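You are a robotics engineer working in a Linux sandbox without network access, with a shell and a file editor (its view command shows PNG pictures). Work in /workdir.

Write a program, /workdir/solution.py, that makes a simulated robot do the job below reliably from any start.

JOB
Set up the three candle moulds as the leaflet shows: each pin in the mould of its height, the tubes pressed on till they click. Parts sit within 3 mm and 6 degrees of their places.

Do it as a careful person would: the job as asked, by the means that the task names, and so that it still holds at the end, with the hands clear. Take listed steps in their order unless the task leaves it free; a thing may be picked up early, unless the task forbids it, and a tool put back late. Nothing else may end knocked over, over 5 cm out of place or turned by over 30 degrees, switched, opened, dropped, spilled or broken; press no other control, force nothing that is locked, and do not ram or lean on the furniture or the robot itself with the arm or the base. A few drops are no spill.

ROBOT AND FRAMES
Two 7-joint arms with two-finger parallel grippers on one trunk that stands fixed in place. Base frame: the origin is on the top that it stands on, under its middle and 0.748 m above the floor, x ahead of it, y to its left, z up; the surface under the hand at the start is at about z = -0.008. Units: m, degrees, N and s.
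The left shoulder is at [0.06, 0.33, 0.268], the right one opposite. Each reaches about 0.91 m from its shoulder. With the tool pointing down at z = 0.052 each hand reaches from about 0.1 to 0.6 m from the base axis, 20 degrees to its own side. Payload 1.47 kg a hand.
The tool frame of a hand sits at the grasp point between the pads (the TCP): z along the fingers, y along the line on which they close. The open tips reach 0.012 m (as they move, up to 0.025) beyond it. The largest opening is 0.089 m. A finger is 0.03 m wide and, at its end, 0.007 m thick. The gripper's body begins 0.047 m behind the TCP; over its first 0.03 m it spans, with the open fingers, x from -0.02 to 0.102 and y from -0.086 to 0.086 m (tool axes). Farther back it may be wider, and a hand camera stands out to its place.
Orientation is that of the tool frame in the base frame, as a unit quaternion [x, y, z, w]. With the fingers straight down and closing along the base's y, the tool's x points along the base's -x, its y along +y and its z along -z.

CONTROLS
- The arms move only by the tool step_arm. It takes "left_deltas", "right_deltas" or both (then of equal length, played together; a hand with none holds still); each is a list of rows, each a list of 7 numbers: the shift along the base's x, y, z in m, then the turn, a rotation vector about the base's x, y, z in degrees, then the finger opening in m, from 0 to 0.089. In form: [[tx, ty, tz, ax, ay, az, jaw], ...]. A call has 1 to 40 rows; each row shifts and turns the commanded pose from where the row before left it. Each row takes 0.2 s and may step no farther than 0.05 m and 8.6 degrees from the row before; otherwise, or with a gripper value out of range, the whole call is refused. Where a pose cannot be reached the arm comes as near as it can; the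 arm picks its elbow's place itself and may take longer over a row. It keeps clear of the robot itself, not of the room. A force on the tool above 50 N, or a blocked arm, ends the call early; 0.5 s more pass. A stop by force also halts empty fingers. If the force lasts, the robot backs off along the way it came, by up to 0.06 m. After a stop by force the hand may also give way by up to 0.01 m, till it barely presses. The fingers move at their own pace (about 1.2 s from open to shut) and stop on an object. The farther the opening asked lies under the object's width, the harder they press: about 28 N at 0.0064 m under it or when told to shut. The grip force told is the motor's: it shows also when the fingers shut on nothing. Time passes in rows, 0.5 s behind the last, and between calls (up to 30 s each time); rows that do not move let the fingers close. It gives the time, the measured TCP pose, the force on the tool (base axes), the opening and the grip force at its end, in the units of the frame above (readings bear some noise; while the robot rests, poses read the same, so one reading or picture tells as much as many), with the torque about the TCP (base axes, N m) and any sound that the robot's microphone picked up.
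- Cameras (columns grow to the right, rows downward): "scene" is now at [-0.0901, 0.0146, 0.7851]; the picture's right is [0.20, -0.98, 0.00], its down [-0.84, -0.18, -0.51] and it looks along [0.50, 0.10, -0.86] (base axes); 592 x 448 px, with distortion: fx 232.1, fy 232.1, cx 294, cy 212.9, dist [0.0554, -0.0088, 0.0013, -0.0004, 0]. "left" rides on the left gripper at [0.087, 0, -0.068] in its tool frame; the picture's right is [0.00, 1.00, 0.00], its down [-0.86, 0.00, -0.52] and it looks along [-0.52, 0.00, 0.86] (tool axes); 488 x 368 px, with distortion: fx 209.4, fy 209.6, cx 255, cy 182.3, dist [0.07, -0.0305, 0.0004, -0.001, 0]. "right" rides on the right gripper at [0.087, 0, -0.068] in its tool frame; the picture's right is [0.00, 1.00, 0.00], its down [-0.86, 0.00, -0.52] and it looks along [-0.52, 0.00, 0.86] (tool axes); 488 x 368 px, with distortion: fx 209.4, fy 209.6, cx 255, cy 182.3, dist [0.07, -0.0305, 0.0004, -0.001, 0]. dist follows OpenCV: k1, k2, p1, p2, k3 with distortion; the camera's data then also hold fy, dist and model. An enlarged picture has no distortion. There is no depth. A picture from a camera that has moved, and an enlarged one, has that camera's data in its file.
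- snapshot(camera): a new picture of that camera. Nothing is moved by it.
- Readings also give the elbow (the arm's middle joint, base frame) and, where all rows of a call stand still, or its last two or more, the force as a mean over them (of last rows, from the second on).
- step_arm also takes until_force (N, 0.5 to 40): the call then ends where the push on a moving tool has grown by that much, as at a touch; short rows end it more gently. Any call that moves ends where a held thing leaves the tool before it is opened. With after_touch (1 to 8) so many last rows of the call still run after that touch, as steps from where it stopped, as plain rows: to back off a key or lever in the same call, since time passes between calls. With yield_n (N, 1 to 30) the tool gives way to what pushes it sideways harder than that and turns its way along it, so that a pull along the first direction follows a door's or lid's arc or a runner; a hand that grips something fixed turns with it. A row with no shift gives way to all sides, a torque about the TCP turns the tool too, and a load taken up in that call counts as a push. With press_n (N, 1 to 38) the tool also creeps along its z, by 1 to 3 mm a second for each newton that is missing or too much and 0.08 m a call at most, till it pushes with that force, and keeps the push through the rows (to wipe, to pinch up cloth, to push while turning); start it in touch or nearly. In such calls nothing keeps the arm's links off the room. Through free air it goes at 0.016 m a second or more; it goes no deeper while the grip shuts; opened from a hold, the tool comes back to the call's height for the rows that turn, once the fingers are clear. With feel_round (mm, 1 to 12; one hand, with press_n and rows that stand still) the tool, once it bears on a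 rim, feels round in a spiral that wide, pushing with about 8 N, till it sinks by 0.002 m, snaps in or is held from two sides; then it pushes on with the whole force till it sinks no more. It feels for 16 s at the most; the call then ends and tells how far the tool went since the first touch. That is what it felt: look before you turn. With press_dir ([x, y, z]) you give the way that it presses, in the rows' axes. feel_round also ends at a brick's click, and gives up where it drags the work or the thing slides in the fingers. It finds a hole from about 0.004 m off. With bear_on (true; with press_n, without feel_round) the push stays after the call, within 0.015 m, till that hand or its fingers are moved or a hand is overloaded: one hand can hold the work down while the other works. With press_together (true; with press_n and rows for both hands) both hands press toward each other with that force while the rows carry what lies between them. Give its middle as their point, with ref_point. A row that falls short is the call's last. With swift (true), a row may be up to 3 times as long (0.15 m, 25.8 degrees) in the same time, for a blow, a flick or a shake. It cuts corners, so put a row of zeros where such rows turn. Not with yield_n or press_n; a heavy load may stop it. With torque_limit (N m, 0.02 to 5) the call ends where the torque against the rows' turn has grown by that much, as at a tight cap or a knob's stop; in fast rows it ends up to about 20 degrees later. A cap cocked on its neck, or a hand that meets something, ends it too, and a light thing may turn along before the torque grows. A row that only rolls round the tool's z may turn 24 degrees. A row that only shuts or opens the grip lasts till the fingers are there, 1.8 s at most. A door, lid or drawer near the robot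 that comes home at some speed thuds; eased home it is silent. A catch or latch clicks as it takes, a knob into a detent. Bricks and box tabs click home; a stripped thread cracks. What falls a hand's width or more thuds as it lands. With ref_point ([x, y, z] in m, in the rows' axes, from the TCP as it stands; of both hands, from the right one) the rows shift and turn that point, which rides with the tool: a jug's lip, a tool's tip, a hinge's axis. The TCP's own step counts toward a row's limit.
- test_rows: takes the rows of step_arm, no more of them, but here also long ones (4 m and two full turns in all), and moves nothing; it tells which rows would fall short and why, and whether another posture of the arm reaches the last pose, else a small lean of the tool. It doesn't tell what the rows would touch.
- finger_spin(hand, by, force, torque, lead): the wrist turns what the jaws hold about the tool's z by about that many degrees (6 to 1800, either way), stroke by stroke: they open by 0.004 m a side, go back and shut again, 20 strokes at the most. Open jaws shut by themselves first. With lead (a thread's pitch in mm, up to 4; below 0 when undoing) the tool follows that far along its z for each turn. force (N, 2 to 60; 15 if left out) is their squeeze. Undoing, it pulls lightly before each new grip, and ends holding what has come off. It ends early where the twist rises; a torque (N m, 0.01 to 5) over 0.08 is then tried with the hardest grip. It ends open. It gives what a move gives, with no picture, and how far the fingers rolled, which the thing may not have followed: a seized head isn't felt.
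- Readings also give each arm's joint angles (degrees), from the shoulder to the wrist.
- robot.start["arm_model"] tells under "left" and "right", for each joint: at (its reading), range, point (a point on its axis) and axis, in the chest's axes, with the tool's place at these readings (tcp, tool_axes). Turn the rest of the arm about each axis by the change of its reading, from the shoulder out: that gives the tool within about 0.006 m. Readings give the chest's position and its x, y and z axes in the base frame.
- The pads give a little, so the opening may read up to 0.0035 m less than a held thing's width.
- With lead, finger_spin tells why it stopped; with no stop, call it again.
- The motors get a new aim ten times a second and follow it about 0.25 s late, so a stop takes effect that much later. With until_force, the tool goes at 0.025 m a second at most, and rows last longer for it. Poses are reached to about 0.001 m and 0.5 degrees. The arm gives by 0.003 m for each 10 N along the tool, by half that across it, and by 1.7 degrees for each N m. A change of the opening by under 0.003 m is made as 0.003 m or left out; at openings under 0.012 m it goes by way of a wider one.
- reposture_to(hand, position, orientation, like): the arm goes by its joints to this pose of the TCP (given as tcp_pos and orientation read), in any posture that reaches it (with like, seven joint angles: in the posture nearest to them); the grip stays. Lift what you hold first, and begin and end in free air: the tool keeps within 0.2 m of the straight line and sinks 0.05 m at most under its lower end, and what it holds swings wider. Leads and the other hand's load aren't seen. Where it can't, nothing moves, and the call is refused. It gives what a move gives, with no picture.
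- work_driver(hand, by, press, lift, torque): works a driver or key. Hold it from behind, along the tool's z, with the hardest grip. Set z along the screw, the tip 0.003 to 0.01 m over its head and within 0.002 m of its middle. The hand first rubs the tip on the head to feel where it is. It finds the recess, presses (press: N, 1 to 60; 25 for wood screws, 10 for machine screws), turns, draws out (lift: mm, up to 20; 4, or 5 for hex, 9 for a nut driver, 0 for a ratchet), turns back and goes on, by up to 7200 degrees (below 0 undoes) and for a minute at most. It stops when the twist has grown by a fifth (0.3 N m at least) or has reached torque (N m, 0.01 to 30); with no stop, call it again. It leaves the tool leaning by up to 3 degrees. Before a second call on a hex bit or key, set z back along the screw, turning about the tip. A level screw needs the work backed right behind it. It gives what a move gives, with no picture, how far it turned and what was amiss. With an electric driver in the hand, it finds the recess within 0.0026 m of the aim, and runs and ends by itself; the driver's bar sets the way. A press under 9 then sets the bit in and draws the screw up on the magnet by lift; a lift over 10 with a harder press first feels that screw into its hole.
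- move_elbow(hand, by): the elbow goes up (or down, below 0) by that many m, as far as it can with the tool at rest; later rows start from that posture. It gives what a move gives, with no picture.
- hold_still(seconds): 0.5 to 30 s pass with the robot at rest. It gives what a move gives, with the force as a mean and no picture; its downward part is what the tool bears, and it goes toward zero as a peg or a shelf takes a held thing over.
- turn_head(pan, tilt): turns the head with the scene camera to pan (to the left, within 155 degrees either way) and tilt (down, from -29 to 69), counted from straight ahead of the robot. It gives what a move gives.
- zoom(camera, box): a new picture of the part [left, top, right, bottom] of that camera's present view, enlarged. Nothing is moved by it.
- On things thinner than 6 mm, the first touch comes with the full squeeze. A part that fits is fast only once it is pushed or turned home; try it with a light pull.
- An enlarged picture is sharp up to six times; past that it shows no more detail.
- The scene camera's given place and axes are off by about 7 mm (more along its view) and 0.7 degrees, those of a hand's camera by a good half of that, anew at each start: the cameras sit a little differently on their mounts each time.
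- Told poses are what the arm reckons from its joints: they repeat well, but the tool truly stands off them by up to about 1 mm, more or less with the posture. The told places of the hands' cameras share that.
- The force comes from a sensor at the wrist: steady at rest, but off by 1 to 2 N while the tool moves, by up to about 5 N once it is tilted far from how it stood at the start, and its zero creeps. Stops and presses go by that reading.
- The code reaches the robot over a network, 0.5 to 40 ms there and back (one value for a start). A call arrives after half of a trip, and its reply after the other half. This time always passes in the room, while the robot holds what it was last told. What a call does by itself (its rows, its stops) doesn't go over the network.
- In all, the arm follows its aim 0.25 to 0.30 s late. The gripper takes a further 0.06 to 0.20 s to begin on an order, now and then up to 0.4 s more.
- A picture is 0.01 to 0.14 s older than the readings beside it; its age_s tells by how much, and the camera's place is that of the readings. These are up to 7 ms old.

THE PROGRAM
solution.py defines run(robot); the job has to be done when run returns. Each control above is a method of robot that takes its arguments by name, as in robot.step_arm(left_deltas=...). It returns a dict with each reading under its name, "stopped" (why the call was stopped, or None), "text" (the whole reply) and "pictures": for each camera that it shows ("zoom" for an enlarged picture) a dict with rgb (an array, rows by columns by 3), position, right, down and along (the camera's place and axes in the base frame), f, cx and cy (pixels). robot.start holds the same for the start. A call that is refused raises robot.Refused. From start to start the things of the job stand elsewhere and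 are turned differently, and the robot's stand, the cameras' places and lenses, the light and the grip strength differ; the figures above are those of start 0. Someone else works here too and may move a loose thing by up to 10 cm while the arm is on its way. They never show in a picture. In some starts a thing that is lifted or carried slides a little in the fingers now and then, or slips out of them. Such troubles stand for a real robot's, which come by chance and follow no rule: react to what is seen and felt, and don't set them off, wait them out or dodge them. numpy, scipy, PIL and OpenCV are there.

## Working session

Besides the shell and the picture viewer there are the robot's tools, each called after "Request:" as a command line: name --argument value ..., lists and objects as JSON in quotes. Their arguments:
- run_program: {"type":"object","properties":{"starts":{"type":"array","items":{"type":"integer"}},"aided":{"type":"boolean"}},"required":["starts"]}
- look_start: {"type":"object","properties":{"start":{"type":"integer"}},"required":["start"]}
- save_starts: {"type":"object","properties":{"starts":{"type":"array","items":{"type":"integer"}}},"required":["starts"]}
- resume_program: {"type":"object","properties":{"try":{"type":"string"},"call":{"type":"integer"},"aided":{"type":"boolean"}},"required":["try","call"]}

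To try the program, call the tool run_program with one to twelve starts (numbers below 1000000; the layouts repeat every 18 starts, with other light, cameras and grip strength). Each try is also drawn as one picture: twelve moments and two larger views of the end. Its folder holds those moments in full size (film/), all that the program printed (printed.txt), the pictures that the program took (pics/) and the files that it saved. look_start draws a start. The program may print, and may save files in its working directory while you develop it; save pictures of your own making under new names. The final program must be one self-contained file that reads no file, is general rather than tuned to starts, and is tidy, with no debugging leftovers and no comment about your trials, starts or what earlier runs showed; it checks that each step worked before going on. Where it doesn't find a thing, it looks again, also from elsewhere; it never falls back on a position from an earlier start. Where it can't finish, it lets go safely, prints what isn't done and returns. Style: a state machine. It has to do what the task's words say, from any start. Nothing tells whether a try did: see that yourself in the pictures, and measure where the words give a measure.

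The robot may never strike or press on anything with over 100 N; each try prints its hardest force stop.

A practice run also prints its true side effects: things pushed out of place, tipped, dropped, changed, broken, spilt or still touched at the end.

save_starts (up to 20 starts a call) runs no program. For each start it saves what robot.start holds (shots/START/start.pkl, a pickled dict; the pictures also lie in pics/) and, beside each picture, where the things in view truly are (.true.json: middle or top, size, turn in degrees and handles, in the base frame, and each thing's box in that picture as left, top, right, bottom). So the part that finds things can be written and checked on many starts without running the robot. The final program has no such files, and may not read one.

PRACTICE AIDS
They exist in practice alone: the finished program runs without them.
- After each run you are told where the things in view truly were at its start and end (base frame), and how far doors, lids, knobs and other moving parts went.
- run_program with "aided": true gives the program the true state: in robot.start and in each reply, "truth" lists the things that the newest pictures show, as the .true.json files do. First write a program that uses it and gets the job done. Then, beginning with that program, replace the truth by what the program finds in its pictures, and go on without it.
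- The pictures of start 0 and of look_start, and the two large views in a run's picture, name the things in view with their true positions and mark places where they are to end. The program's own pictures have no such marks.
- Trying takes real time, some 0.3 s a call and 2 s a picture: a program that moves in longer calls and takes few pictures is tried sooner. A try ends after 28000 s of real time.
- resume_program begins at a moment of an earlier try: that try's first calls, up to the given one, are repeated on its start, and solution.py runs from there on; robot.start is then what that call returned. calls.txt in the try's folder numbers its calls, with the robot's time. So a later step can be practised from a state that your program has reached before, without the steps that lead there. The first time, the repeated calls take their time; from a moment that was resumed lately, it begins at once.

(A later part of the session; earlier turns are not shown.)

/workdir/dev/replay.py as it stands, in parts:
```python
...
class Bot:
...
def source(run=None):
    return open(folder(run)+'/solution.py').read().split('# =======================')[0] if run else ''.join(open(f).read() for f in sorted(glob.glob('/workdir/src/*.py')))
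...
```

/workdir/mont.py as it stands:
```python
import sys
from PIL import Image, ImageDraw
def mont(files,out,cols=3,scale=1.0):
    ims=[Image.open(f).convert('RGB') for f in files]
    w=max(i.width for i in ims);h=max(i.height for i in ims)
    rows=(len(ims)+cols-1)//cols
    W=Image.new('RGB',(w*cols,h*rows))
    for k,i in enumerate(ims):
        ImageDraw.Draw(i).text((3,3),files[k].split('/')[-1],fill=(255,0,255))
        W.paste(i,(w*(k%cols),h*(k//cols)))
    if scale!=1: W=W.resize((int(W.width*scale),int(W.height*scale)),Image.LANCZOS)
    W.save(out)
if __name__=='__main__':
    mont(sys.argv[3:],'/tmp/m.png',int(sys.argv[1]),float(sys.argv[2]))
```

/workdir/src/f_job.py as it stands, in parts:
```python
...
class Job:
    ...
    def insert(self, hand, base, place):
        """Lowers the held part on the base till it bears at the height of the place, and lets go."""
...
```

```bash
cd /workdir && sed -n 1,330p src/f_job.py
```

```text
# ---------------------------------------------------------------------- job

SETBACKS_ALLOWED = 6
PIN_HOPS = np.array([(0, 0), (2.5, 0), (-2.5, 0), (0, 2), (0, -2), (5, 0), (-5, 0), (7.5, 0), (-7.5, 0)]) * MM
KEYS = list(itertools.product(KINDS, range(3)))


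class State(enum.Enum):
    SURVEY = enum.auto()
    CHOOSE = enum.auto()
    FIND = enum.auto()
    PICK = enum.auto()
    HAND_OVER = enum.auto()
    MOUNT = enum.auto()
    PRESS = enum.auto()
    VERIFY = enum.auto()
    LET_GO = enum.auto()
    FINAL_CHECK = enum.auto()
    WITHDRAW = enum.auto()
    DONE = enum.auto()


class Job:
    """The state machine. Each state is a method of the same name, which returns the next state."""

    def __init__(self, robot):
        self.hands = self.left, self.right = Hand(robot, "left"), Hand(robot, "right")
        self.bench = Bench([hand.arm for hand in self.hands])
        self.hand, self.key = self.left, None
        self.surveyed, self.sought, self.clicked, self.checked = False, set(), set(), set()
        self.last_seen, self.taken_from, self.failed_grasps = {}, {}, []
        self.setbacks = dict.fromkeys([None, *KEYS], 0)

    def run(self):
        state = State.SURVEY
        while state is not State.DONE:
            try:
                state = getattr(self, state.name.lower())()
            except Trouble as trouble:
                print(f"Setback in {state.name}: {trouble}.")
                self.setbacks[self.key] += 1
                if isinstance(trouble, Dropped):
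                    self.last_seen[trouble.part.key] = trouble.part.middle
                state = {State.LET_GO: State.CHOOSE, State.WITHDRAW: State.DONE}.get(state, State.LET_GO)
        undone = [f"{SIZES[size]} {kind}" for kind, size in KEYS if (kind, size) not in self.bench.mounted]
        print(f"Not done: {', '.join(undone)}." if undone else "All three moulds are set up.")

    # Moving about

    def other(self, hand):
        return self.right if hand is self.left else self.left

    def nearer(self, point):
        return min(self.hands, key=lambda hand: abs(length(flat(point - hand.arm.shoulder)) - 0.38))

    def park(self, hand):
        if not hand.parked:
            spot = flat(hand.arm.shoulder) + [0.21, 0.21 * hand.outward, 0.3]
            self.cross(hand, Pose(spot, pointing_down(90 * hand.outward)))
            hand.parked = True

    def travel(self, hand, goal, *later):
        """Takes the hand to the goal, with the other one out of its way."""
        self.park(self.other(hand))
        self.cross(hand, goal, *later)

    def cross(self, hand, goal, *later):
        """Takes the hand to the goal, in a posture that also reaches the later poses."""
        hand.parked = False
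        arm, start = hand.arm, hand.pose
        for posture in arm.postures(goal, *later):
            if is_turned_over(posture) != is_turned_over(hand.joints):
                for joints in WRIST_TURN if is_turned_over(posture) else WRIST_TURN[::-1]:
                    self.swing_over(hand, arm.forward(joints)[0], joints)
            elif difference(start, goal.at_height(start.tcp[2])) < 15:
                return hand.move(start.no_lower(goal.tcp[2]), goal.no_lower(start.tcp[2]), goal)
            return self.swing_over(hand, goal, arm.solve(goal, posture))
        raise OutOfReach(f"the {hand.side} hand does not reach {goal.tcp.round(2)}")

    def swing_over(self, hand, goal, joints):
        """Goes up, across by the joints at the lowest clear height, and down."""
        arm = hand.arm
        for height in np.arange(min(hand.pose.tcp[2], goal.tcp[2]), 0.42, 0.025):
            first, last = hand.pose.no_lower(height), goal.no_lower(height)
            ends = arm.settle(first, hand.joints), arm.settle(last, joints)
            if ends[0] is None or ends[1] is None:
                break
            if not self.bench.is_clear(hand.boxes(), (arm.forward(between)[0] for between in np.linspace(*ends, 28))):
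                continue
            if difference(first, hand.pose) > 2:
                hand.move(first)
            if hand.swing_to(last, ends[1]):
                if difference(last, goal) > 1:
                    hand.move(goal)
                return
        raise OutOfReach(f"the {hand.side} hand has no clear way to {goal.tcp.round(2)}")

    def easiest(self, hand, poses, jaw, rise=0.0):
        """The least awkward of the poses that the hand reaches, also from that much higher."""
        def cost(pose):
            return (self.bench.awkwardness(hand, pose, jaw, obstacles)
                    + length(turn_between(hand.pose.axes, pose.axes)) / 1500)

        obstacles = self.bench.obstacles()
        for pose in sorted(poses, key=cost):
            if hand.arm.postures(pose, pose.shifted(UP * rise)):
                return pose
        raise OutOfReach(f"the {hand.side} hand does not reach {poses[0].tcp.round(2)}")

    # Looking about

    def overviews(self, hand, centre):
        """Views of a region from high up on three sides, each taken when it is asked for."""
        for side in (-100, 0, 100):
            try:
                self.travel(hand, hand.viewpoint(flat(centre), hand.arm.azimuth(centre) - side * hand.outward))
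            except OutOfReach:
                continue
            yield hand.look(flat(centre), 2.3 * REGION)

    def close_views(self, hand, thing, rise=0.0):
        """Two views of a thing from different sides, with the tool just over it or by the rise higher."""
        views, yaw = [], heading(hand.pose.axes[:, 0])
        over = flat(thing.middle) + UP * (thing.hull[:, 2].max() + 0.05 + rise)
        for turns in (range(0, 360, 30), (100, -100, 125, -125)):
            poses = [Pose(over, pointing_down(yaw + by)) for by in turns]
            self.travel(hand, self.easiest(hand, poses, hand.width))
            views.append(hand.look(thing.middle, 0.07 + 0.7 * thing.height))
            yaw = heading(hand.pose.axes[:, 0])
        return views

    def locate_plate(self, hand):
        bench = self.bench
        known = [bench.plate.foot] if bench.plate else []
        level = bench.table + PLATE_THICKNESS * MM * bench.plate.scale if known else bench.table
        for centre in [*known, *grid([0.3], [0.1, -0.2, 0.4], [level])]:
            for view in self.overviews(hand, centre):
                plate = find_plate([view], centre, bench.plate.scale if known else None)
                if plate:
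                    bench.move_plate(plate.moved(UP * (level - plate.foot[2])))
                    return view
        raise Trouble("the plate is not to be seen")

    def calibrate(self, hand):
        """Measures the plate, and how the hand's camera sits on its mount, by views from all round and a touch.

        The left hand goes first; the right hand's heights are then made to agree with it.
        """
        bench = self.bench
        views = [self.locate_plate(hand)]
        plate = rough = bench.plate
        bench.back = plate.foot[0] + 0.13
        azimuth = hand.arm.azimuth(plate.foot)

        def view_from(yaw, aside, height):
            spot = plate.foot + attitude(azimuth) @ [0, aside, height]
            self.travel(hand, Pose(spot, pointing_down(azimuth + yaw)))
            return hand.look(plate.foot, 0.1 + 0.7 * height)

        hand.set_jaw(0.04)
        views += [view_from(*place) for place in ((-130, 0.05, 0.2), (0, 0, 0.16), (130, -0.05, 0.2))]
        plate = fit(plate, views, freedom((20, 20, 5), (FIXED, FIXED, 5), 0.05), 15 * MM, mount_error=hand.mount_error)
        between_rings = plate.to_world(plate.shape.seats[:2].mean(0)) + UP * finger_reach(hand.width)
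        poses = [Pose(between_rings, pointing_down(heading(plate.axes[:, 0]) + by)) for by in (0, 180)]
        touch = self.easiest(hand, poses, hand.width, 0.04)
        self.travel(hand, touch.backed(0.04), touch.backed(-0.01))
        if not hand.feel(touch.backed(-0.025), pace=0.002):
            raise Trouble("the plate is not to be felt")
        plate = plate.moved(UP * (hand.pose.tcp[2] - between_rings[2]))
        hand.move(hand.pose.backed(0.04))
        hand.set_jaw(FULL_OPENING)
        views += [view_from(yaw, 0, 0.07) for yaw in (110, 0, -110)]
        plate = fit(plate, views, freedom((20, 20, FIXED), (FIXED, FIXED, 5), 0.05), 8 * MM, mount_error=hand.mount_error)
        if min(rate(plate, [view]) for view in views) < 2 * SEEN:
            hand.mount_error[:] = 0
            raise Trouble("the views of the plate disagree")
        if hand is self.right:
            hand.height_error += plate.foot[2] - rough.foot[2]
            plate = plate.moved(UP * (rough.foot - plate.foot))
        bench.move_plate(plate)
        hand.move(hand.pose.backed(0.12))

    def region_views(self, hand, centre):
        """Views of the region round the centre, by which the places of the loose parts there are checked."""
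        hand.set_jaw(FULL_OPENING)
        views = list(self.overviews(hand, centre))
        if not views:
            raise OutOfReach(f"the {hand.side} hand cannot look at {centre.round(2)}")
        for part in self.bench.loose() if len(views) > 1 else []:
            if length(flat(part.middle - centre)) < REGION and not self.bench.follow(part, views, 0.03):
                self.forget(part.key)
        return views

    def inspect(self, hand, part, rise=0.0):
        """The part as two close views show it near where it should be, or None."""
        bench = self.bench
        hand.set_jaw(max(hand.jaw, 0.05))
        views, holder = self.close_views(hand, part, rise), bench.holder(part)
        if holder:
            return next((pin for pin in bench.pins_in(holder, views) if pin.size == part.size), None)
        return bench.study(part, views)

    def search_region(self, centre, refuted):
        """Looks closely at what resembles the wanted part round the centre. Gives the part, or None."""
        bench = self.bench
        with contextlib.suppress(OutOfReach):
            views = self.region_views(self.nearer(centre), centre)
            candidates = bench.candidates([self.key], centre, views, [2 * MM, 12 * MM])
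            for part in itertools.islice((part for part in candidates if bench.is_new(part, refuted)), 3):
                refuted.append(part)
                seen = self.inspect(self.nearer(part.middle), part, 0.025)
                if seen and bench.is_new(seen):
                    return seen
        return None

    def forget(self, key):
        self.last_seen[key] = self.bench.parts.pop(key).middle
        self.bench.mounted.discard(key)

    def tray(self, hand):
        """The middle of the region beside the plate on the hand's side."""
        return np.array([0.33, self.bench.plate.foot[1] + 0.3 * hand.outward, 0])

    # States

    def survey(self):
        """Finds the plate, then the parts on the trays beside it."""
        bench = self.bench
        for hand in self.hands:
            hand.move(hand.pose.no_lower(0.33).shifted([-0.02, 0, 0]))
        for hand in self.hands:
            self.calibrate(hand)
        for hand, kinds in ((self.right, ("tube", "cap")), (self.left, ("plug", "pin"))):
            keys, centre = [key for key in KEYS if key[0] in kinds], self.tray(hand)
            for part in bench.candidates(keys, centre, self.region_views(hand, centre), [2 * MM]):
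                if bench.is_new(part):
                    bench.parts.setdefault(part.key, part)
        bench.back = max([bench.back] + [part.middle[0] + 0.02 for part in bench.loose()])
        self.surveyed = True
        return State.CHOOSE

    def choose(self):
        """Takes the leaflet's steps in their order, and within a step the part that lies most free."""
        bench = self.bench
        if not self.surveyed:
            return State.SURVEY if self.setbacks[None] < 3 else State.WITHDRAW
        undone = [key for key in KEYS if key not in bench.mounted]
        given_up = {size for kind, size in undone if self.setbacks[kind, size] >= SETBACKS_ALLOWED}
        undone = [key for key in undone if key[1] not in given_up]
        if not undone:
            return State.FINAL_CHECK
        step = [key for key in undone if key[0] == undone[0][0]]
        missing = sorted((key for key in step if key not in bench.parts), key=self.setbacks.get)
        step = [key for key in step if key in bench.parts]
        if missing and not (step and missing[0] in self.sought):
            self.key = missing[0]
            return State.FIND
        pressed = step[0][0] == "tube"
        placed = [key for key in step if bench.sits(bench.parts[key], 2.4 if pressed else 1)]
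        if placed:
            self.key, self.hand = placed[0], self.nearer(bench.parts[placed[0]].foot)
            return State.PRESS if pressed else State.VERIFY
        self.key = min(step, key=lambda key: self.best_grasp(bench.parts[key])[0] + self.setbacks[key] + 0.2 * key[1])
        return State.PICK

    def find(self):
        """Looks round the part's last place, then over the whole table."""
        bench, seen, refuted = self.bench, None, []
        centres = [self.last_seen[self.key]] if self.key in self.last_seen else []
        if centres and length(flat(centres[0] - bench.place(*self.key).foot)) < 0.04:
            self.locate_plate(self.nearer(bench.plate.foot))
            place = bench.place(*self.key)
            seen = self.inspect(self.nearer(place.foot), place, 0.025)
        plate = bench.plate.foot
        centres += [plate, *map(self.tray, self.hands), *grid([0.12, 0.5], plate[1] + np.array([-0.2, 0.15]), [0])]
        for centre in centres:
            seen = seen or self.search_region(centre, refuted)
        if not seen:
            self.sought.add(self.key)
            self.setbacks[self.key] += 1
            raise Trouble(f"the {bench.place(*self.key)} is not to be seen")
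        bench.parts[self.key] = seen
        return State.CHOOSE

    def best_grasp(self, part):
        """The cost, the hand and the grasp of the easiest way to take a part.

        A pin is best taken so that the pads straighten it as they close.
        """
        bench, obstacles = self.bench, self.bench.obstacles()
        seat = bench.place(*part.key).top
        lean = np.degrees(flat(part.axis)) * bool(bench.holder(part))
        options = []
        for hand in self.hands:
            mounting = hand if righted(part).axis[2] > 0.75 else self.other(hand)
            distance = length(flat(part.middle - hand.arm.shoulder))
            extra = distance + 5 * (length(flat(seat - mounting.arm.shoulder)) > 0.69)
            for grasp in grasps(part, bench.table) if distance < 0.72 else []:
                tried = sum(3 * np.exp(-difference(grasp.pose, pose.rolled(by)) / 25)
                            for pose in self.failed_grasps for by in (0, 180))
                cost = bench.awkwardness(hand, grasp.pose, grasp.opening, obstacles) + extra + tried
                options.append((cost + 0.03 * (lean @ grasp.pose.axes[:, 0]) ** 2, hand, grasp))
        for cost, hand, grasp in sorted(options, key=lambda option: option[0]):
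            if hand.arm.postures(grasp.pose, grasp.pose.backed(0.11)):
                return cost, hand, grasp
        return np.inf, None, None

    def plan_grasp(self):
        part = self.bench.parts[self.key]
        _, hand, grasp = self.best_grasp(part)
        if hand is None:
            raise OutOfReach(f"no hand reaches the {part}")
        self.hand = hand
        return grasp

    def look_at_part(self, pose, grasp):
        """Looks from the pose at the part that is to be taken, and at its neighbours."""
        bench, hand, part = self.bench, self.hand, self.bench.parts[self.key]
        try:
            self.travel(hand, pose, grasp.pose)
        except OutOfReach:
            self.failed_grasps.append(grasp.pose)
            raise
        hand.set_jaw(max(grasp.opening, 0.06))
        view = hand.look(part.middle, 0.06 + 1.2 * length(pose.tcp - grasp.pose.tcp))
        if not bench.follow(part, [view], 0.03):
            self.forget(self.key)
            raise Trouble(f"the {part} is not where it was")
```

```bash
cd /workdir && sed -n 331,620p src/f_job.py
```

```text
        for other in bench.loose():
            if other.key != self.key and view.shows((bench.holder(other) or other).hull).mean() > 0.7:
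                bench.follow(other, [view], 0.03)
        return view

    def approach(self):
        """Looks at the part from the side and from over it, till both looks agree on where it lies."""
        bench = self.bench
        for _ in range(4):
            grasp = self.plan_grasp()
            asides = [grasp.pose.backed(0.11).rolled(by) for by in (80, -80)]
            views = [self.look_at_part(self.easiest(self.hand, asides, grasp.opening), grasp)]
            before = bench.parts[self.key]
            grasp = self.plan_grasp()
            views.append(self.look_at_part(grasp.pose.backed(0.045), grasp))
            part = bench.parts[self.key]
            spread = angle(*(flat(view.eye - part.middle) for view in views))
            if spread > 45 and apart(before, part) < 6 * MM and bench.follow(part, views, 3 * MM):
                return views
            if spread > 45 and not bench.holder(part):
                bench.update(part, bench.study(part, views) or part)
        raise Trouble(f"the {before} does not lie still")

    def check_pin(self, holder, views):
        """Checks that the pin in a holder is of the length wanted, and notes how it leans."""
        bench, wanted = self.bench, self.bench.parts[self.key]
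        pins = bench.pins_in(holder, views)
        self.forget(self.key)
        if pins and pins[0].key not in bench.mounted:
            mistaken = bench.parts.get(pins[0].key)
            bench.parts[pins[0].key] = pins[0]
            if mistaken:
                bench.parts[self.key] = Thing(*self.key, mistaken.foot, mistaken.axes, mistaken.scale)
        if not pins or pins[0].key != self.key:
            raise Trouble(f"this is not the {wanted}")

    def pick(self):
        bench, views = self.bench, self.approach()
        holder = bench.holder(bench.parts[self.key])
        if holder:
            self.check_pin(holder, views)
        grasp = self.plan_grasp()
        hand, part = self.hand, righted(bench.parts[self.key])
        if difference(hand.pose, grasp.pose.backed(0.045)) > 10:
            self.travel(hand, grasp.pose.backed(0.045), grasp.pose)
        hand.set_jaw(grasp.opening)
        if hand.feel(grasp.pose.backed(0.045), grasp.pose):
            # The tips need room to swing in, but have to stay down on the table to get a lying pin.
            room = max(finger_reach(grasp.width) - finger_reach(grasp.opening), 0) + 0.3 * MM
            hand.move(hand.pose.backed(-MM if part.kind == "pin" else room))
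        if hand.pose.tcp[2] > grasp.pose.tcp[2] + 6 * MM or not hand.take(part, grasp.width):
            self.failed_grasps.append(grasp.pose)
            hand.set_jaw(grasp.opening)
            hand.move(grasp.pose.backed(0.06))
            raise Trouble(f"the fingers did not get round the {part}")
        self.forget(self.key)
        self.taken_from.setdefault(self.key, part.middle)
        hand.move(hand.pose.backed(0.03), pace=0.01)
        return State.MOUNT if hand.held.axis[2] < -0.75 else State.HAND_OVER

    def meeting(self, giver, taker):
        """The giver's pose and the taker's grasp for passing the part on, as low as there is room."""
        bench = self.bench
        axes = pointing_down(90 * giver.outward, -angle(UP, -giver.held.axis) / 2)
        for height, y, side in grid(steps(0.15, 0.3, 0.03), [bench.plate.foot[1] - 0.16, 0], [1, -1]):
            pose = Pose(np.array([0.33, y, bench.table + height]), axes)
            part = pose.to_world(giver.held)
            across = unit(np.cross(-part.axis, [side, 0, 0]))
            grasp = end_grasp(part, np.c_[np.cross(across, -part.axis), across, -part.axis])
            ways = (giver, [pose, pose.backed(0.09)]), (taker, [grasp.pose, grasp.pose.backed(0.11)])
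            if all(bench.is_clear(hand.boxes(), poses) and hand.arm.postures(*poses) for hand, poses in ways):
                return pose, grasp
        raise OutOfReach("the hands cannot meet")

    def hand_over(self):
        """Passes a part that is held by its side or its foot to the other hand, which takes it by its top."""
        giver, taker = self.hand, self.other(self.hand)
        sight_load(giver, giver.look(giver.load.middle, 0.11))
        taker.set_jaw(2 * giver.held.radius + 20 * MM)
        pose, grasp = self.meeting(giver, taker)
        self.travel(giver, pose, pose.backed(0.09))
        self.cross(taker, grasp.pose.backed(0.11), grasp.pose)
        try:
            for distance in (0.07, 0.035):
                taker.move(grasp.pose.backed(distance))
                giver.rest()
                sight_load(giver, taker.look(giver.load.middle, 0.11))
                grasp = end_grasp(giver.load, swing(grasp.pose.axes[:, 2], -giver.load.axis) @ grasp.pose.axes)
            if taker.feel(grasp.pose.backed(0.03), grasp.pose) or not taker.take(giver.load, grasp.width):
                taker.set_jaw(grasp.opening)
                raise Trouble(f"the {taker.side} hand did not get hold of the {giver.held}")
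        except Trouble:
            taker.move(grasp.pose.backed(0.11))
            raise
        self.hand = taker
        giver.release()
        giver.move(pose.backed(0.09))
        taker.rest()
        return State.MOUNT

    def sight_base(self, hand, base, reach=MM):
        """Looks at the held part and at what it goes on, which it may hide. Gives the latter, or None if it is gone."""
        bench = self.bench
        view = hand.look((hand.load.middle + base.top) / 2, 0.09 + 0.5 * length(hand.load.top - base.top))
        sight_load(hand, view)
        seen = bench.sight(base, [view], reach, [hand.load])
        if seen:
            bench.update(base, seen)
            return seen
        return base if rate(bench.plate, [view], [*bench.things(), hand.load]) > 1.6 * SEEN and reach == MM else None

    def line_up(self, hand, base, place):
        """Brings the held part just over the base. Gives the base as it is seen from there, or None."""
        pin = self.bench.parts["pin", place.size] if place.kind in ("tube", "cap") else base
        rise = pin.top[2] - place.foot[2] + 0.03
        poses = [placing(hand.held, place, pointing_down(yaw)) for yaw in range(0, 360, 15)]
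        goal = self.easiest(hand, poses, hand.width + 16 * MM, rise)
        self.travel(hand, goal.shifted(UP * rise), goal)
        base = self.sight_base(hand, base, 12 * MM)
        if not base:
            return None
        entry = flat(base.top) + UP * ((pin if place.kind == "cap" else base).top[2] + 7 * MM)
        hover = placing(hand.held, place.moved(entry - place.foot), goal.axes)
        if hand.feel(hover.no_lower(hand.pose.tcp[2]), hover, pace=0.005):
            raise Trouble(f"something is in the way of the {place}")
        return self.sight_base(hand, base)

    def thread(self, hand, tube, place):
        """Brings the cap's hub over the tip of the leaning pin, and with it to the middle of the tube.

        Gives the tube as it is seen from there, or None.
        """
        pin = self.bench.parts["pin", place.size]
        views = self.close_views(hand, pin.moved(UP * 0.4 * pin.height))
        foot = pin.foot + flat((self.bench.sight(tube, views, hiding=[hand.load]) or tube).foot - pin.foot)
        lean = flat(standing_pin(pin.size, foot, pin.scale, views, [tube]).top - foot)
        tube = self.line_up(hand, tube, place)
        if not tube:
            return None
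        on_rim = placing(hand.held, place.moved(tube.top - place.foot), hand.pose.axes)
        aside = on_rim.shifted(0.85 * lean + UP * 4 * MM)
        if hand.feel(aside.no_lower(hand.pose.tcp[2]), aside, on_rim.shifted(UP * 3 * MM), pace=0.002):
            hand.move(hand.pose.backed(0.02))
            raise Trouble(f"the {place} has missed its pin")
        return self.sight_base(hand, tube) or tube

    def insert(self, hand, base, place):
        """Lowers the held part on the base till it bears at the height of the place, and lets go."""
        slack = {"plug": 4.8, "pin": 6, "tube": 6, "cap": 3}[place.kind] * MM
        hover = hand.pose.tcp[2]
        for hop in PIN_HOPS if place.kind == "pin" else np.zeros((3, 2)):
            goal = placing(hand.held, place.moved(flat(base.top - place.foot)), hand.pose.axes)
            goal, unloaded = goal.shifted(flat(goal.axes[:, :2] @ hop)), hand.wrench
            below = goal.tcp[2] - 6 * MM
            touched = hand.feel(goal.no_lower(hover), goal.at_height(below), pace=0.002)
            if hand.pose.tcp[2] > goal.tcp[2] + slack:
                entered = max(hand.pose.tcp[2] - 4 * MM, goal.tcp[2] + slack - MM)
                if place.kind == "pin":
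                    hand.push(unloaded, 7.0, entered)
                else:
                    hand.edge_in(unloaded, entered)
                touched = hand.feel(hand.pose.at_height(below), pace=0.002)
            if touched and hand.pose.tcp[2] < goal.tcp[2] + slack:
                if place.kind == "plug":
                    hand.push(unloaded, 7.5, below - MM, twist=True)
                self.bench.parts[place.key] = hand.load
                hand.release()
                return hand.move(hand.pose.backed(0.045), pace=0.015)
            hand.move(hand.pose.no_lower(hover), pace=0.01)
            base = self.sight_base(hand, base) or base
        hand.move(hand.pose.backed(0.02))
        raise Trouble(f"the {place} does not go home")

    def mount(self):
        bench, hand, place = self.bench, self.hand, self.bench.place(*self.key)
        bring, clicks = self.thread if place.kind == "cap" else self.line_up, hand.clicks
        base = bring(hand, bench.base(*self.key), place)
        if not base:
            self.locate_plate(hand)
            place = bench.place(*self.key)
            base = bring(hand, bench.base(*self.key), place)
        if not base:
            base = bench.base(*self.key)
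            bench.mounted -= {base.key, ("pin", base.size)} if base.kind == "plug" else {base.key}
            raise Trouble(f"the {base} is not to be seen")
        self.insert(hand, base, place)
        if hand.clicks > clicks:
            self.clicked.add(self.key)
        return State.PRESS if place.kind == "tube" else State.VERIFY

    def press(self):
        """Presses a tube on with the fingertips on its rim, till it clicks."""
        hand, tube = self.hand, self.bench.parts[self.key].facing(UP)
        if self.key in self.clicked:
            return State.VERIFY
        jaw = 2 * tube.radius - 9 * MM
        yaw, clicks = heading(hand.pose.axes[:, 0]), hand.clicks
        tops = [Pose(tube.top, pointing_down(yaw + by)).backed(finger_reach(jaw)) for by in range(0, 360, 30)]
        top = self.easiest(hand, tops, jaw, 0.025)
        self.travel(hand, top.backed(0.025), top)
        hand.set_jaw(jaw)
        unloaded = hand.wrench
        if hand.feel(top.backed(-8 * MM), pace=0.002) and hand.pose.tcp[2] < top.tcp[2] + 6 * MM:
            hand.push(unloaded, 39.0, top.tcp[2] - 14 * MM)
        hand.move(top.backed(0.025))
        if hand.clicks > clicks:
            self.clicked.add(self.key)
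        return State.VERIFY

    def verify(self):
        """Sees that the part sits as the leaflet shows."""
        bench, part = self.bench, self.bench.parts[self.key]
        seen, unheard = self.inspect(self.hand, part), part.kind == "tube" and self.key not in self.clicked
        self.forget(self.key)
        if seen:
            bench.parts[self.key] = seen
        if not seen or not bench.sits(seen, 0.45 if unheard else 1):
            self.clicked.discard(self.key)
            raise Trouble(f"the {part} is not in its place")
        bench.parts[self.key] = seen.facing(UP).moved(UP * (bench.place(*self.key).middle - seen.middle))
        bench.mounted.add(self.key)
        return State.CHOOSE

    def let_go(self):
        """Sets down what a hand still holds."""
        for hand in self.hands:
            if hand.held:
                self.set_down(hand)
        return State.CHOOSE

    def set_down(self, hand):
        bench, part = self.bench, hand.held
        stands = [holder for holder in bench.free_holders() if holder.kind == "stand"]
        try:
            if part.kind == "pin" and not part.lies and stands:
                place = Thing(*part.key, stands[0].foot, np.eye(3), part.scale)
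                stand = self.line_up(hand, stands[0], place)
                if stand:
                    return self.insert(hand, stand, place)
            spot = self.taken_from[part.key]
            poses = [Pose(flat(spot - pointing_down(yaw) @ part.middle) + UP * (bench.table + part.hull[:, 2].max()),
                          pointing_down(yaw)) for yaw in range(0, 360, 30)]
            pose = self.easiest(hand, poses, hand.width + 16 * MM, 0.05)
            self.travel(hand, pose.backed(0.05), pose)
        finally:
            if hand.held:
                hand.move(Pose(hand.pose.tcp, swing(hand.pose.axes[:, 2], -UP) @ hand.pose.axes))
            while hand.held and not hand.feel(hand.pose.shifted(-0.1 * UP)):
                pass
            if hand.held:
                bench.parts[part.key] = hand.load
                hand.release()
                hand.move(hand.pose.backed(0.05))

    def final_check(self):
        """Looks once more at the top part of each mould."""
        for size in set(range(3)) - self.checked:
            self.checked.add(size)
            built = [(kind, size) for kind in KINDS if (kind, size) in self.bench.mounted]
            if built and built[-1] != self.key:
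                self.key = built[-1]
                return State.VERIFY
        return State.WITHDRAW

    def withdraw(self):
        for hand in self.hands:
            self.park(hand)
        return State.DONE


def run(robot):
    Job(robot).run()
```

```bash
cd /workdir && cat dev/wrap.py && cat build.sh && cat dev/L && cat dev/replay.py && cat dev/x_head.py && cat dev/f_drop.py
```

```text
# ======================= development wrapper (never part of the final program)
import pickle as _pk, traceback as _tb, time as _time
np.set_printoptions(precision=1, suppress=True, linewidth=200)
_NAME={'plug':'%s mould plug','tube':'%s mould tube','cap':'%s centring cap','pin':'%s wick pin'}
def _name(k,i): return _NAME[k]%(('short','medium','long') if k=='pin' else SIZES)[i] if k in _NAME else 'mould plate' if k=='plate' else ''
_FAULTS=globals().get('FAULTS')
def R_M(s): return s.state=='MOUNT' and s.job.key[0]=='cap'
class _Rec:
    def __init__(s,robot):
        s.r=robot;s.start=robot.start;s.Refused=robot.Refused;s.f=open('log.txt','w');s.calls=[];s.T={};s.t=0;s.n=0;s.job=None;s.state='';s.quiet=False;s.note(robot.start)
    def log(s,*a): print(*a,file=s.f,flush=True)
    def note(s,r):
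        t=r.get('truth')
        if t: s.T.update({x['name']:dict(x,n=s.n) for x in (t['things'] if isinstance(t,dict) else t)})
    def pack(s,r):
        r=dict(r);r['pictures']={c:dict(p,rgb=cv2.imencode('.png',p['rgb'])[1]) for c,p in r.get('pictures',{}).items()};return r
    def err(s,t):
        if t is None: return 'None'
        x=s.T.get(_name(*t.key));o=f'{t} {t.middle/MM} tilt {angle(t.axis,UP):.1f} sc {t.score:.2f}'
        if x and x['n']>=s.n-1:
            o+=f" err {(t.middle-x['centre'])/MM} ttilt {x['tilt']}"
            if t.kind=='cap': o+=f" spinerr {wrap(heading(t.axes[:,0])-x['yaw'],180):.1f}"
        return o
    def __getattr__(s,m):
        def call(**k):
            s.n+=1
            try: r=(_FAULTS and _FAULTS(s,m,k)) or getattr(s.r,m)(**k)
            except s.Refused as e:
                s.calls.append((m,k,str(e)));s.log(f'  #{s.n} REFUSED',m,np.round(k.get('position',0),3).tolist(),np.round(k.get('like',0)),e);raise
            s.calls.append((m,k,s.pack(r) if m=='zoom' else {a:b for a,b in r.items() if a!='pictures'}));s.note(r);s.t=r.get('time_s',s.t)
            h=k.get('hand') or k.get('camera') or ('left' if 'left_deltas' in k else 'right' if 'right_deltas' in k else s.job.hand.side)
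            known=('tcp_pos','orientation','wrist_force','moment','grip_width','gripper_force','joint angles','elbow','chest','head pan','pictures','text','truth','time_s','stopped','joints allow','mean force','stops so','of its own')
            x={a:b for a,b in r.items() if not any(q in a for q in known)} or ''
            if m=='zoom': s.log(f'  #{s.n} zoom',h[0],x)
            else: s.log(f"  #{s.n} {s.t}",h[0],m[:4]+'?'*('until_force' in k),np.array(r[h+'_tcp_pos'])/MM,'yaw %.0f'%heading(Rotation.from_quat(r[h+'_orientation']).as_matrix()[:,0]),np.round(r[h+'_joint angles']).astype(int) if m[0]=='r' else '','F',r[h+'_wrist_force'],r[h+'_moment'] if R_M(s) else '','w %.1f/%.0f'%(r[h+'_grip_width']/MM,r[h+'_gripper_force']),'TOUCH' if 'changed by as' in (r['stopped'] or '') else (r['stopped'] or '')[11:85],x)
            return r
        return call
def run(robot):
    R=_Rec(robot)
    def hook(owner,name,after=None,before=None):
        f=owner[name] if isinstance(owner,dict) else getattr(owner,name)
        f=getattr(f,'orig',f)
        def g(*a,**k):
            if before: before(*a,**k)
            r=f(*a,**k)
            if after: after(r,*a,**k)
            return r
        g.orig=f
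        if isinstance(owner,dict): owner[name]=g
        else: setattr(owner,name,g)
    def enter(j,n): R.state=n;n!='CHOOSE' and R.log('==',n,j.key,'t',R.t,'cpu %.0f'%_time.process_time())
    for st in State:
        if st is not State.DONE: hook(Job,st.name.lower(),before=lambda j,n=st.name:enter(j,n))
    hook(Bench,'sight',lambda r,b,t,*a,**k:R.quiet or R.log('    sight',R.err(r) if r else f'{t} NOT SEEN','moved',(r.middle-t.middle)/MM if r else ''))
    hook(globals(),'sight_load',lambda r,h,v:R.log('    load',R.err(h.load),'in tool',h.held.foot/MM,np.degrees(h.held.axis[:2])))
    hook(globals(),'standing_pin',lambda r,*a:(r.score>.12 or R.state=='MOUNT') and R.log('    pin',R.err(r)))
    hook(Bench,'candidates',lambda r,b,keys,*a:[R.log('    cand',R.err(p),'new' if b.is_new(p) else '') for k in keys for p in [q for q in r if q.key==k][:1 if len(keys)>1 else 5]])
    hook(Bench,'study',lambda r,b,t,v:(setattr(R,'quiet',False),R.log('    study',R.err(r))),before=lambda *a:setattr(R,'quiet',True))
    hook(Bench,'move_plate',lambda r,b,p:R.log('    plate',R.err(p),'yaw %.1f scale %.3f table %.1f'%(heading(p.axes[:,0]),p.scale,b.table/MM),[(x['size'][0]/.28,x['foot_top_z'],x['yaw']) for n,x in R.T.items() if n=='mould plate']))
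    hook(Job,'calibrate',lambda r,j,h:R.log('    mount error',h.mount_error[:3]/MM,np.degrees(h.mount_error[3:])))
    hook(Job,'best_grasp',lambda r,j,p:R.state=='PICK' and r[1] and R.log('    grasp cost %.2f spare %.0f'%(r[0],(r[2].opening-r[2].width)/MM)))
    hook(Hand,'release',before=lambda h:R.log('    release %.1f high'%((h.load.foot[2]-R.job.bench.place(*h.held.key).foot[2])/MM)))
    globals()['print']=lambda *a,**k:(__import__('builtins').print(*a,**k) if k else (__import__('builtins').print(f'[{R.n}]',*a),R.log('PRINT',*a)))
    try:
        R.job=Job(R);R.job.run()
        if R.T:
            R.note(robot.snapshot(camera='scene'));p=R.T['mould plate'];s=p['size'][0]/.28;A=attitude(p['yaw']);out=[]
            for k,i in KEYS:
                x=R.T.get(_name(k,i))
                if x: out.append(f"{k}{i}{((np.array(x['centre'])-p['centre'])@A/MM-[(i-1)*92*s,0,0])[:2].round().astype(int)}z{(x['foot_top_z'][0]-p['foot_top_z'][0])/MM-s*(10+dict(plug=0,pin=7,tube=7,cap=TUBE_LENGTH[i]-1)[k]):.0f}t{x['tilt']}"+(f"y{wrap(x['yaw']-p['yaw'],180):.0f}" if k=='cap' else ''))
            R.log('END',*out)
    except Exception:
        R.log(_tb.format_exc());print('CRASH',_tb.format_exc()[-600:])
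    finally:
        _pk.dump(dict(start=R.pack(robot.start),calls=R.calls),open('rec.pkl','wb'))
#!/bin/sh
# ./build.sh        -> final program ; ./build.sh dev [faults file] -> with logging wrapper
cd /workdir; if [ "$1" = dev ]; then cat src/*.py $2 dev/wrap.py > solution.py; else cat src/*.py > solution.py; fi; python3 -c "import ast;ast.parse(open('solution.py').read())"
#!/bin/sh
# dev/L RUN FROM TO : log lines between two call numbers
awk -v a=$2 -v b=$3 '{if($1 ~ /^#/){n=substr($1,2)+0} if(n>=a&&n<=b&&!($2=="zoom"&&NF==3))print}' $(ls -d /workdir/runs/*$1 | tail -1)/log.txt | sed 's/  */ /g; s/\[ /[/g; s/, / /g' | cut -c1-${4:-170}
"""replay(run, upto, src=None): re-run the run's own program (or the current src) on its recorded replies; stops before call upto+1. Returns (globals, job, robot)."""
import pickle, glob, cv2, numpy as np, sys
np.set_printoptions(precision=1, suppress=True, linewidth=200)
class Stop(BaseException): pass
class Refused(Exception): pass
def unpack(r):
    r=dict(r);r['pictures']={c:dict(p,rgb=cv2.imdecode(p['rgb'],-1)) for c,p in r.get('pictures',{}).items()};return r
def folder(run): return sorted(glob.glob(f'/workdir/runs/*{run}'))[-1]
class Bot:
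    Refused=Refused
    def __init__(s,run,upto):
        d=pickle.load(open(folder(run)+'/rec.pkl','rb'));s.start=unpack(d['start']);s.calls=d['calls'];s.n=0;s.upto=upto
    def truth(s,n=None):
        T={}
        for r in [s.start]+[c[2] for c in s.calls[:n or s.n]]:
            t=None if isinstance(r,str) else r.get('truth')
            if t: T.update({x['name']:x for x in (t['things'] if isinstance(t,dict) else t)})
        return T
    def __getattr__(s,m):
        def call(**k):
            if s.n>=s.upto: raise Stop
            mm,kk,r=s.calls[s.n]
            if mm!=m: print('DIVERGED at',s.n+1,m,mm);raise Stop
            s.n+=1
            if isinstance(r,str): raise Refused(r)
            return unpack(r)
        return call
def source(run=None):
    return open(folder(run)+'/solution.py').read().split('# =======================')[0] if run else ''.join(open(f).read() for f in sorted(glob.glob('/workdir/src/*.py')))
def replay(run,upto,current=False,prepare=None):
    G={'__name__':'sol'};exec(source(None if current else run),G)
    if prepare: prepare(G)
    bot=Bot(run,upto);job=G['Job'](bot)
    try: job.run()
    except Stop:
        tb=sys.exc_info()[2];bot.frames={}
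        while tb: bot.frames[tb.tb_frame.f_code.co_name]=tb.tb_frame.f_locals;tb=tb.tb_next
    return G,job,bot

def mk(robot,side='left',jaw=None):
    np.set_printoptions(precision=1,suppress=True,linewidth=200)
    robot.start.setdefault('pictures',{}).update(robot.snapshot(camera=side)['pictures'])
    h=Hand(robot,side);h.jaw=h.width if jaw is None else jaw;return h
def tr(robot,name,side='left'):
    t=robot.snapshot(camera=side)['truth'];t=t['things'] if isinstance(t,dict) else t
    return [(x['centre'],x['tilt'],x['yaw'],x['foot_top_z']) for x in t if name in x['name']]
def st(h): print('%.1f'%(h.pose.tcp[2]/MM),h.wrench[0],'%.2f'%h.wrench[1][2],h.stopped[20:80],end='; ')

_RNG=None;_DONE=set();DROP_P=dict(plug=.35,pin=.6,tube=.35,cap=.5)
def FAULTS(R,m,k):
    global _RNG
    if _RNG is None: _RNG=np.random.default_rng(int(R.start['left_tcp_pos'][0]*1e4+R.start['pictures']['left']['f']*100))
    j=R.job
    if m!='reposture_to' or R.state!='MOUNT' or k['hand']!=j.hand.side or not j.hand.held or j.key in _DONE: return
    h=j.hand
    if length(flat(h.pose.tcp-k['position']))<.1 or length(flat(j.bench.place(*j.key).foot-k['position']))>.03 or k['position'][2]>.26: return
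    _DONE.add(j.key)
    if _RNG.uniform()>DROP_P[j.key[0]]: return
    f=_RNG.uniform(.1,.9);q=h.joints*(1-f)+f*np.radians(k['like']);p=h.arm.forward(q)[0]
    R.r.reposture_to(hand=h.side,position=p.tcp.tolist(),like=np.degrees(q).tolist(),orientation=Rotation.from_matrix(p.axes).as_quat().tolist())
    R.r.step_arm(**{h.side+'_deltas':[[0]*6+[h.width+.012]]})
    R.log('FAULT drop',j.key,p.tcp/MM)
    return R.r.step_arm(**{h.side+'_deltas':[[0]*6+[h.jaw]]})
```

```bash
cd /workdir && for r in 83 84 90 93; do echo == $r; grep -n -i "out of reach\|short" runs/030_start$r/log.txt | cut -c1-500 | head -8; done
```

```text
== 83
641:  #433 795.8 r step [164.8 215.  342.6] yaw -15  F [0.0, 0.3, -1.0] [-0.04, 0.0, 0.01] w 42.3/28  {'right hand out of reach, approached as far as the arm can': 'row 1 (row 1: the arm would meet the other arm; short by 0.012 m and 0.0 degrees)'}
642:PRINT Setback in MOUNT: the right arm fell short.
676:  #455 829.0 r step [255.5 184.4 212.1] yaw 160  F [0.2, 0.3, -0.5] [-0.03, 0.01, 0.0] w 48.4/27  {'right hand out of reach, approached as far as the arm can': 'row 1 (row 1: the arm would meet the other arm; short by 0.005 m and 0.0 degrees)'}
677:PRINT Setback in MOUNT: the right arm fell short.
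772:  #520 908.5 r step [165.  214.7 357.8] yaw -0  F [0.1, 0.6, -0.5] [-0.07, 0.0, 0.01] w 42.3/27  {'right hand out of reach, approached as far as the arm can': 'row 1 (row 1: the arm would meet the other arm; short by 0.028 m and 0.0 degrees)'}
773:PRINT Setback in MOUNT: the right arm fell short.
875:  #592 992.2 r step [165.2 214.8 357.8] yaw 0  F [0.0, 0.5, -0.4] [-0.06, -0.01, 0.0] w 42.0/28  {'right hand out of reach, approached as far as the arm can': 'row 1 (row 1: the arm would meet the other arm; short by 0.027 m and 0.0 degrees)'}
876:PRINT Setback in MOUNT: the right arm fell short.
== 84
37:  #32 64.3 r step [187.8 213.7 259.2] yaw -58  F [-0.2, -0.3, 0.3]  w 40.0/0  {'right hand out of reach, approached as far as the arm can': 'row 1 (row 1: the arm would meet the other arm; short by 0.003 m and 0.0 degrees)'}
38:PRINT Setback in SURVEY: the right arm fell short.
42:  #34 66.2 r step [175.2 213.7 303.5] yaw -58  F [-0.1, 0.0, 0.3]  w 40.0/0  {'right hand out of reach, approached as far as the arm can': 'row 2 (row 2: the arm would meet the other arm; short by 0.003 m and 0.0 degrees)'}
43:PRINT Setback in SURVEY: the right arm fell short.
47:  #36 67.7 r step [172.7 213.8 305.6] yaw -58  F [0.1, 0.0, 0.2]  w 40.0/0  {'right hand out of reach, approached as far as the arm can': 'row 1 (row 1: the arm would meet the other arm; short by 0.014 m and 0.0 degrees)'}
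48:PRINT Setback in SURVEY: the right arm fell short.
== 90
715:  #466 817.8 r step [170.3 164.7 215.9] yaw 60  F [0.4, 0.0, 0.0] [0.0, 0.05, 0.0] w 51.3/27  {'right hand out of reach, approached as far as the arm can': 'row 1 (row 1: the arm would meet the other arm; short by 0.023 m and 0.0 degrees)'}
716:PRINT Setback in MOUNT: the right arm fell short.
746:  #486 849.6 r step [169.6 164.5 215.3] yaw 60  F [0.1, 0.2, 0.1] [-0.02, 0.02, 0.01] w 51.3/27  {'right hand out of reach, approached as far as the arm can': 'row 1 (row 1: the arm would meet the other arm; short by 0.023 m and 0.0 degrees)'}
747:PRINT Setback in MOUNT: the right arm fell short.
777:  #506 880.8 r step [169.6 164.8 215.6] yaw 60  F [0.1, 0.0, -0.3] [0.01, 0.03, 0.01] w 51.3/27  {'right hand out of reach, approached as far as the arm can': 'row 1 (row 1: the arm would meet the other arm; short by 0.024 m and 0.0 degrees)'}
778:PRINT Setback in MOUNT: the right arm fell short.
808:  #526 912.2 r step [169.1 165.2 216.7] yaw 60  F [0.4, 0.3, 0.0] [-0.04, 0.06, 0.01] w 51.3/27  {'right hand out of reach, approached as far as the arm can': 'row 1 (row 1: the arm would meet the other arm; short by 0.022 m and 0.0 degrees)'}
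809:PRINT Setback in MOUNT: the right arm fell short.
== 93
735:  #461 830.2 r step [194.8 167.6 308.6] yaw 125  F [-0.3, 0.7, 0.0] [-0.11, -0.04, -0.02] w 40.7/29  {'right hand out of reach, approached as far as the arm can': 'row 1 (row 1: the arm would meet the other arm; short by 0.007 m and 0.0 degrees)'}
736:PRINT Setback in MOUNT: the right arm fell short.
892:  #568 1009.2 r step [194.8 167.6 308.2] yaw 125  F [-0.1, 0.3, 0.2] [-0.05, -0.01, -0.02] w 39.9/28  {'right hand out of reach, approached as far as the arm can': 'row 1 (row 1: the arm would meet the other arm; short by 0.007 m and 0.0 degrees)'}
893:PRINT Setback in MOUNT: the right arm fell short.
946:  #611 1077.3 r step [194.8 168.2 326.3] yaw 140  F [-0.2, 0.5, 1.1] [-0.09, -0.03, -0.02] w 39.9/28  {'right hand out of reach, approached as far as the arm can': 'row 1 (row 1: the arm would meet the other arm; short by 0.024 m and 0.0 degrees)'}
947:PRINT Setback in MOUNT: the right arm fell short.
1001:  #655 1149.2 r step [195.  167.8 309.4] yaw 125  F [0.2, 0.2, 0.7] [-0.03, 0.03, -0.03] w 39.9/27  {'right hand out of reach, approached as far as the arm can': 'row 1 (row 1: the arm would meet the other arm; short by 0.007 m and 0.0 degrees)'}
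1002:PRINT Setback in MOUNT: the right arm fell short.
```

```bash
cd /workdir && cat > /tmp/t1.py <<'E'
import sys;sys.path.insert(0,'dev')
from replay import *
G={};exec(source(),G)
for run,ns in (('030_start83',[433,455,520]),('030_start84',[32,34,36]),('030_start90',[466]),('030_start93',[461,611])):
    b=Bot(run,0);A={s:G['Arm'](b.start,s) for s in('left','right')}
    if run.endswith('83'):
        for s in A: print(s,A[s].points*1000,np.array(A[s].directions),np.degrees(A[s].home),np.degrees(A[s].limits))
    for n in ns:
        m,k,r=b.calls[n-1]
        print(run,n,np.round(np.sum(k['right_deltas'],0),3).tolist(),len(k['right_deltas']))
        for s in A: print('   ',s,r[s+'_joint angles'],r[s+'_elbow'],r[s+'_tcp_pos'])
E
python3 /tmp/t1.py; ls runs/030_start90 runs/030_start90/film
```

```text
left [[ 59.8 330.  267.9]
 [ 59.8 330.  267.9]
 [ 48.4 336.7 560.6]
 [ 93.4 309.7 563. ]
 [387.7 133.1 488.8]
 [387.7 133.1 488.8]
 [452.9  94.  391.8]] [[ 0.   0.  -1. ]
 [ 0.5  0.9  0. ]
 [ 0.  -0.  -1. ]
 [ 0.5  0.9  0. ]
 [-0.8  0.5  0.4]
 [ 0.5  0.9 -0. ]
 [ 0.   0.   1. ]] [  30.5   -2.6    0.5  117.5    0.    65.  -149.1] [[-169. -110. -169.    0. -169.  -89. -163.]
 [ 169.  112.  169.  178.  169.  172.  163.]]
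right [[  59.8 -330.   267.9]
 [  59.8 -330.   267.9]
 [ -23.  -488.   500.4]
 [  20.9 -474.   525.5]
 [ 324.7 -298.   531.6]
 [ 324.7 -298.   531.6]
 [ 387.  -254.3  434.7]] [[ 0.   0.   1. ]
 [-0.9  0.5  0. ]
 [-0.3 -0.5  0.8]
 [-0.5  0.8  0.4]
 [ 0.8  0.6 -0.2]
 [-0.6  0.8  0. ]
 [-0.   0.  -1. ]] [  62.3  -37.5  -38.1  132.8  -22.3   79.1 -145. ] [[-169. -110. -169.    0. -169.  -89. -163.]
 [ 169.  112.  169.  178.  169.  172.  163.]]
030_start83 433 [0.0, -0.0, -0.198, 0.128, 0.099, -0.117, 0.0] 7
    left [-44.5, -36.2, -0.3, 137.1, -0.3, 78.9, 45.0] [-0.033, 0.2379, 0.5352] [0.2699, 0.5398, 0.3]
    right [79.3, 16.2, -0.2, 77.5, 0.0, 86.3, 93.8] [0.085, -0.2001, 0.535] [0.1648, 0.215, 0.3426]
030_start83 455 [0.0, 0.0, -0.048, 0.113, -0.02, 0.194, 0.0] 2
    left [-44.5, -36.2, -0.3, 137.1, -0.3, 78.9, 45.0] [-0.0329, 0.238, 0.5349] [0.2699, 0.5398, 0.3]
    right [69.3, 16.0, -0.1, 99.3, 0.0, 64.7, -90.7] [0.106, -0.2069, 0.535] [0.2555, 0.1844, 0.2121]
030_start83 520 [0.0, -0.0, -0.197, -0.115, -0.114, 0.021, 0.0] 7
    left [-44.5, -36.2, -0.3, 137.1, -0.3, 78.9, 45.0] [-0.0331, 0.239, 0.5351] [0.2699, 0.5398, 0.3]
    right [76.5, 16.8, 3.2, 74.2, -0.9, 88.9, 79.7] [0.0891, -0.198, 0.533] [0.165, 0.2147, 0.3578]
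030_start84 32 [-0.0, -0.0, -0.075, -0.0, 0.0, -0.031, 0.12] 3
    left [-44.5, -36.1, -0.5, 137.1, -0.2, 78.9, 45.2] [-0.0331, 0.239, 0.5362] [0.2698, 0.5401, 0.2997]
    right [74.9, 16.3, 2.2, 91.1, -0.6, 72.6, 135.4] [0.093, -0.2009, 0.5351] [0.1878, 0.2137, 0.2592]
030_start84 34 [-0.02, 0.0, 0.071, 0.0, 0.0, 0.0, 0.12] 3
    left [-45.0, -38.5, -2.0, 133.6, -1.1, 84.9, 43.5] [-0.0409, 0.231, 0.5301] [0.2498, 0.5399, 0.3302]
    right [75.6, 15.4, 3.0, 85.2, -0.8, 79.4, 136.7] [0.0891, -0.2049, 0.5369] [0.1752, 0.2137, 0.3035]
030_start84 36 [-0.02, 0.0, 0.027, 0.0, 0.0, 0.0, 0.08] 2
    left [-44.3, -41.3, -4.5, 135.1, -2.9, 86.0, 42.5] [-0.053, 0.2251, 0.5231] [0.2302, 0.5399, 0.3297]
    right [75.7, 15.5, 3.1, 84.7, -0.8, 79.8, 137.0] [0.0889, -0.205, 0.5359] [0.1727, 0.2138, 0.3056]
030_start90 466 [0.0, 0.0, 0.025, 0.0, 0.0, 0.0, 0.0] 1
    left [-44.9, -35.8, 0.0, 136.8, 0.0, 79.3, 45.2] [-0.031, 0.2389, 0.5361] [0.2704, 0.5397, 0.2999]
    right [76.4, 7.7, 1.0, 109.7, -0.1, 62.7, 17.5] [0.0802, -0.241, 0.5512] [0.1703, 0.1647, 0.2159]
030_start93 461 [-0.0, -0.0, -0.175, -0.15, 0.208, -0.076, 0.0] 6
    left [-44.7, -36.0, -0.3, 136.9, 0.0, 79.1, 44.8] [-0.0319, 0.2388, 0.5361] [0.2704, 0.5401, 0.3002]
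    right [65.6, 7.1, 10.0, 95.3, -1.4, 77.5, -49.2] [0.088, -0.247, 0.5519] [0.1948, 0.1676, 0.3086]
030_start93 611 [0.0, -0.0, -0.175, 0.108, -0.039, -0.049, 0.0] 6
    left [-44.6, -36.0, -0.4, 136.9, 0.0, 79.1, 44.9] [-0.0331, 0.2389, 0.536] [0.2704, 0.5402, 0.3002]
    right [70.4, 7.5, 4.8, 91.9, -0.6, 80.8, -64.5] [0.0859, -0.2438, 0.5519] [0.1948, 0.1682, 0.3263]
runs/030_start90:
calls.txt
film
film.png
log.txt
pics
printed.txt
rec.pkl
solution.py

runs/030_start90/film:
00_0s.png
01_39s.png
02_81s.png
03_107s.png
04_169s.png
05_251s.png
06_358s.png
07_489s.png
08_677s.png
09_795s.png
10_935s.png
11_1007s.png
```

```bash
cd /workdir && python3 mont.py 2 1.0 runs/030_start90/film/09_795s.png runs/030_start83/film/09*.png
```

```text
(no output)
```

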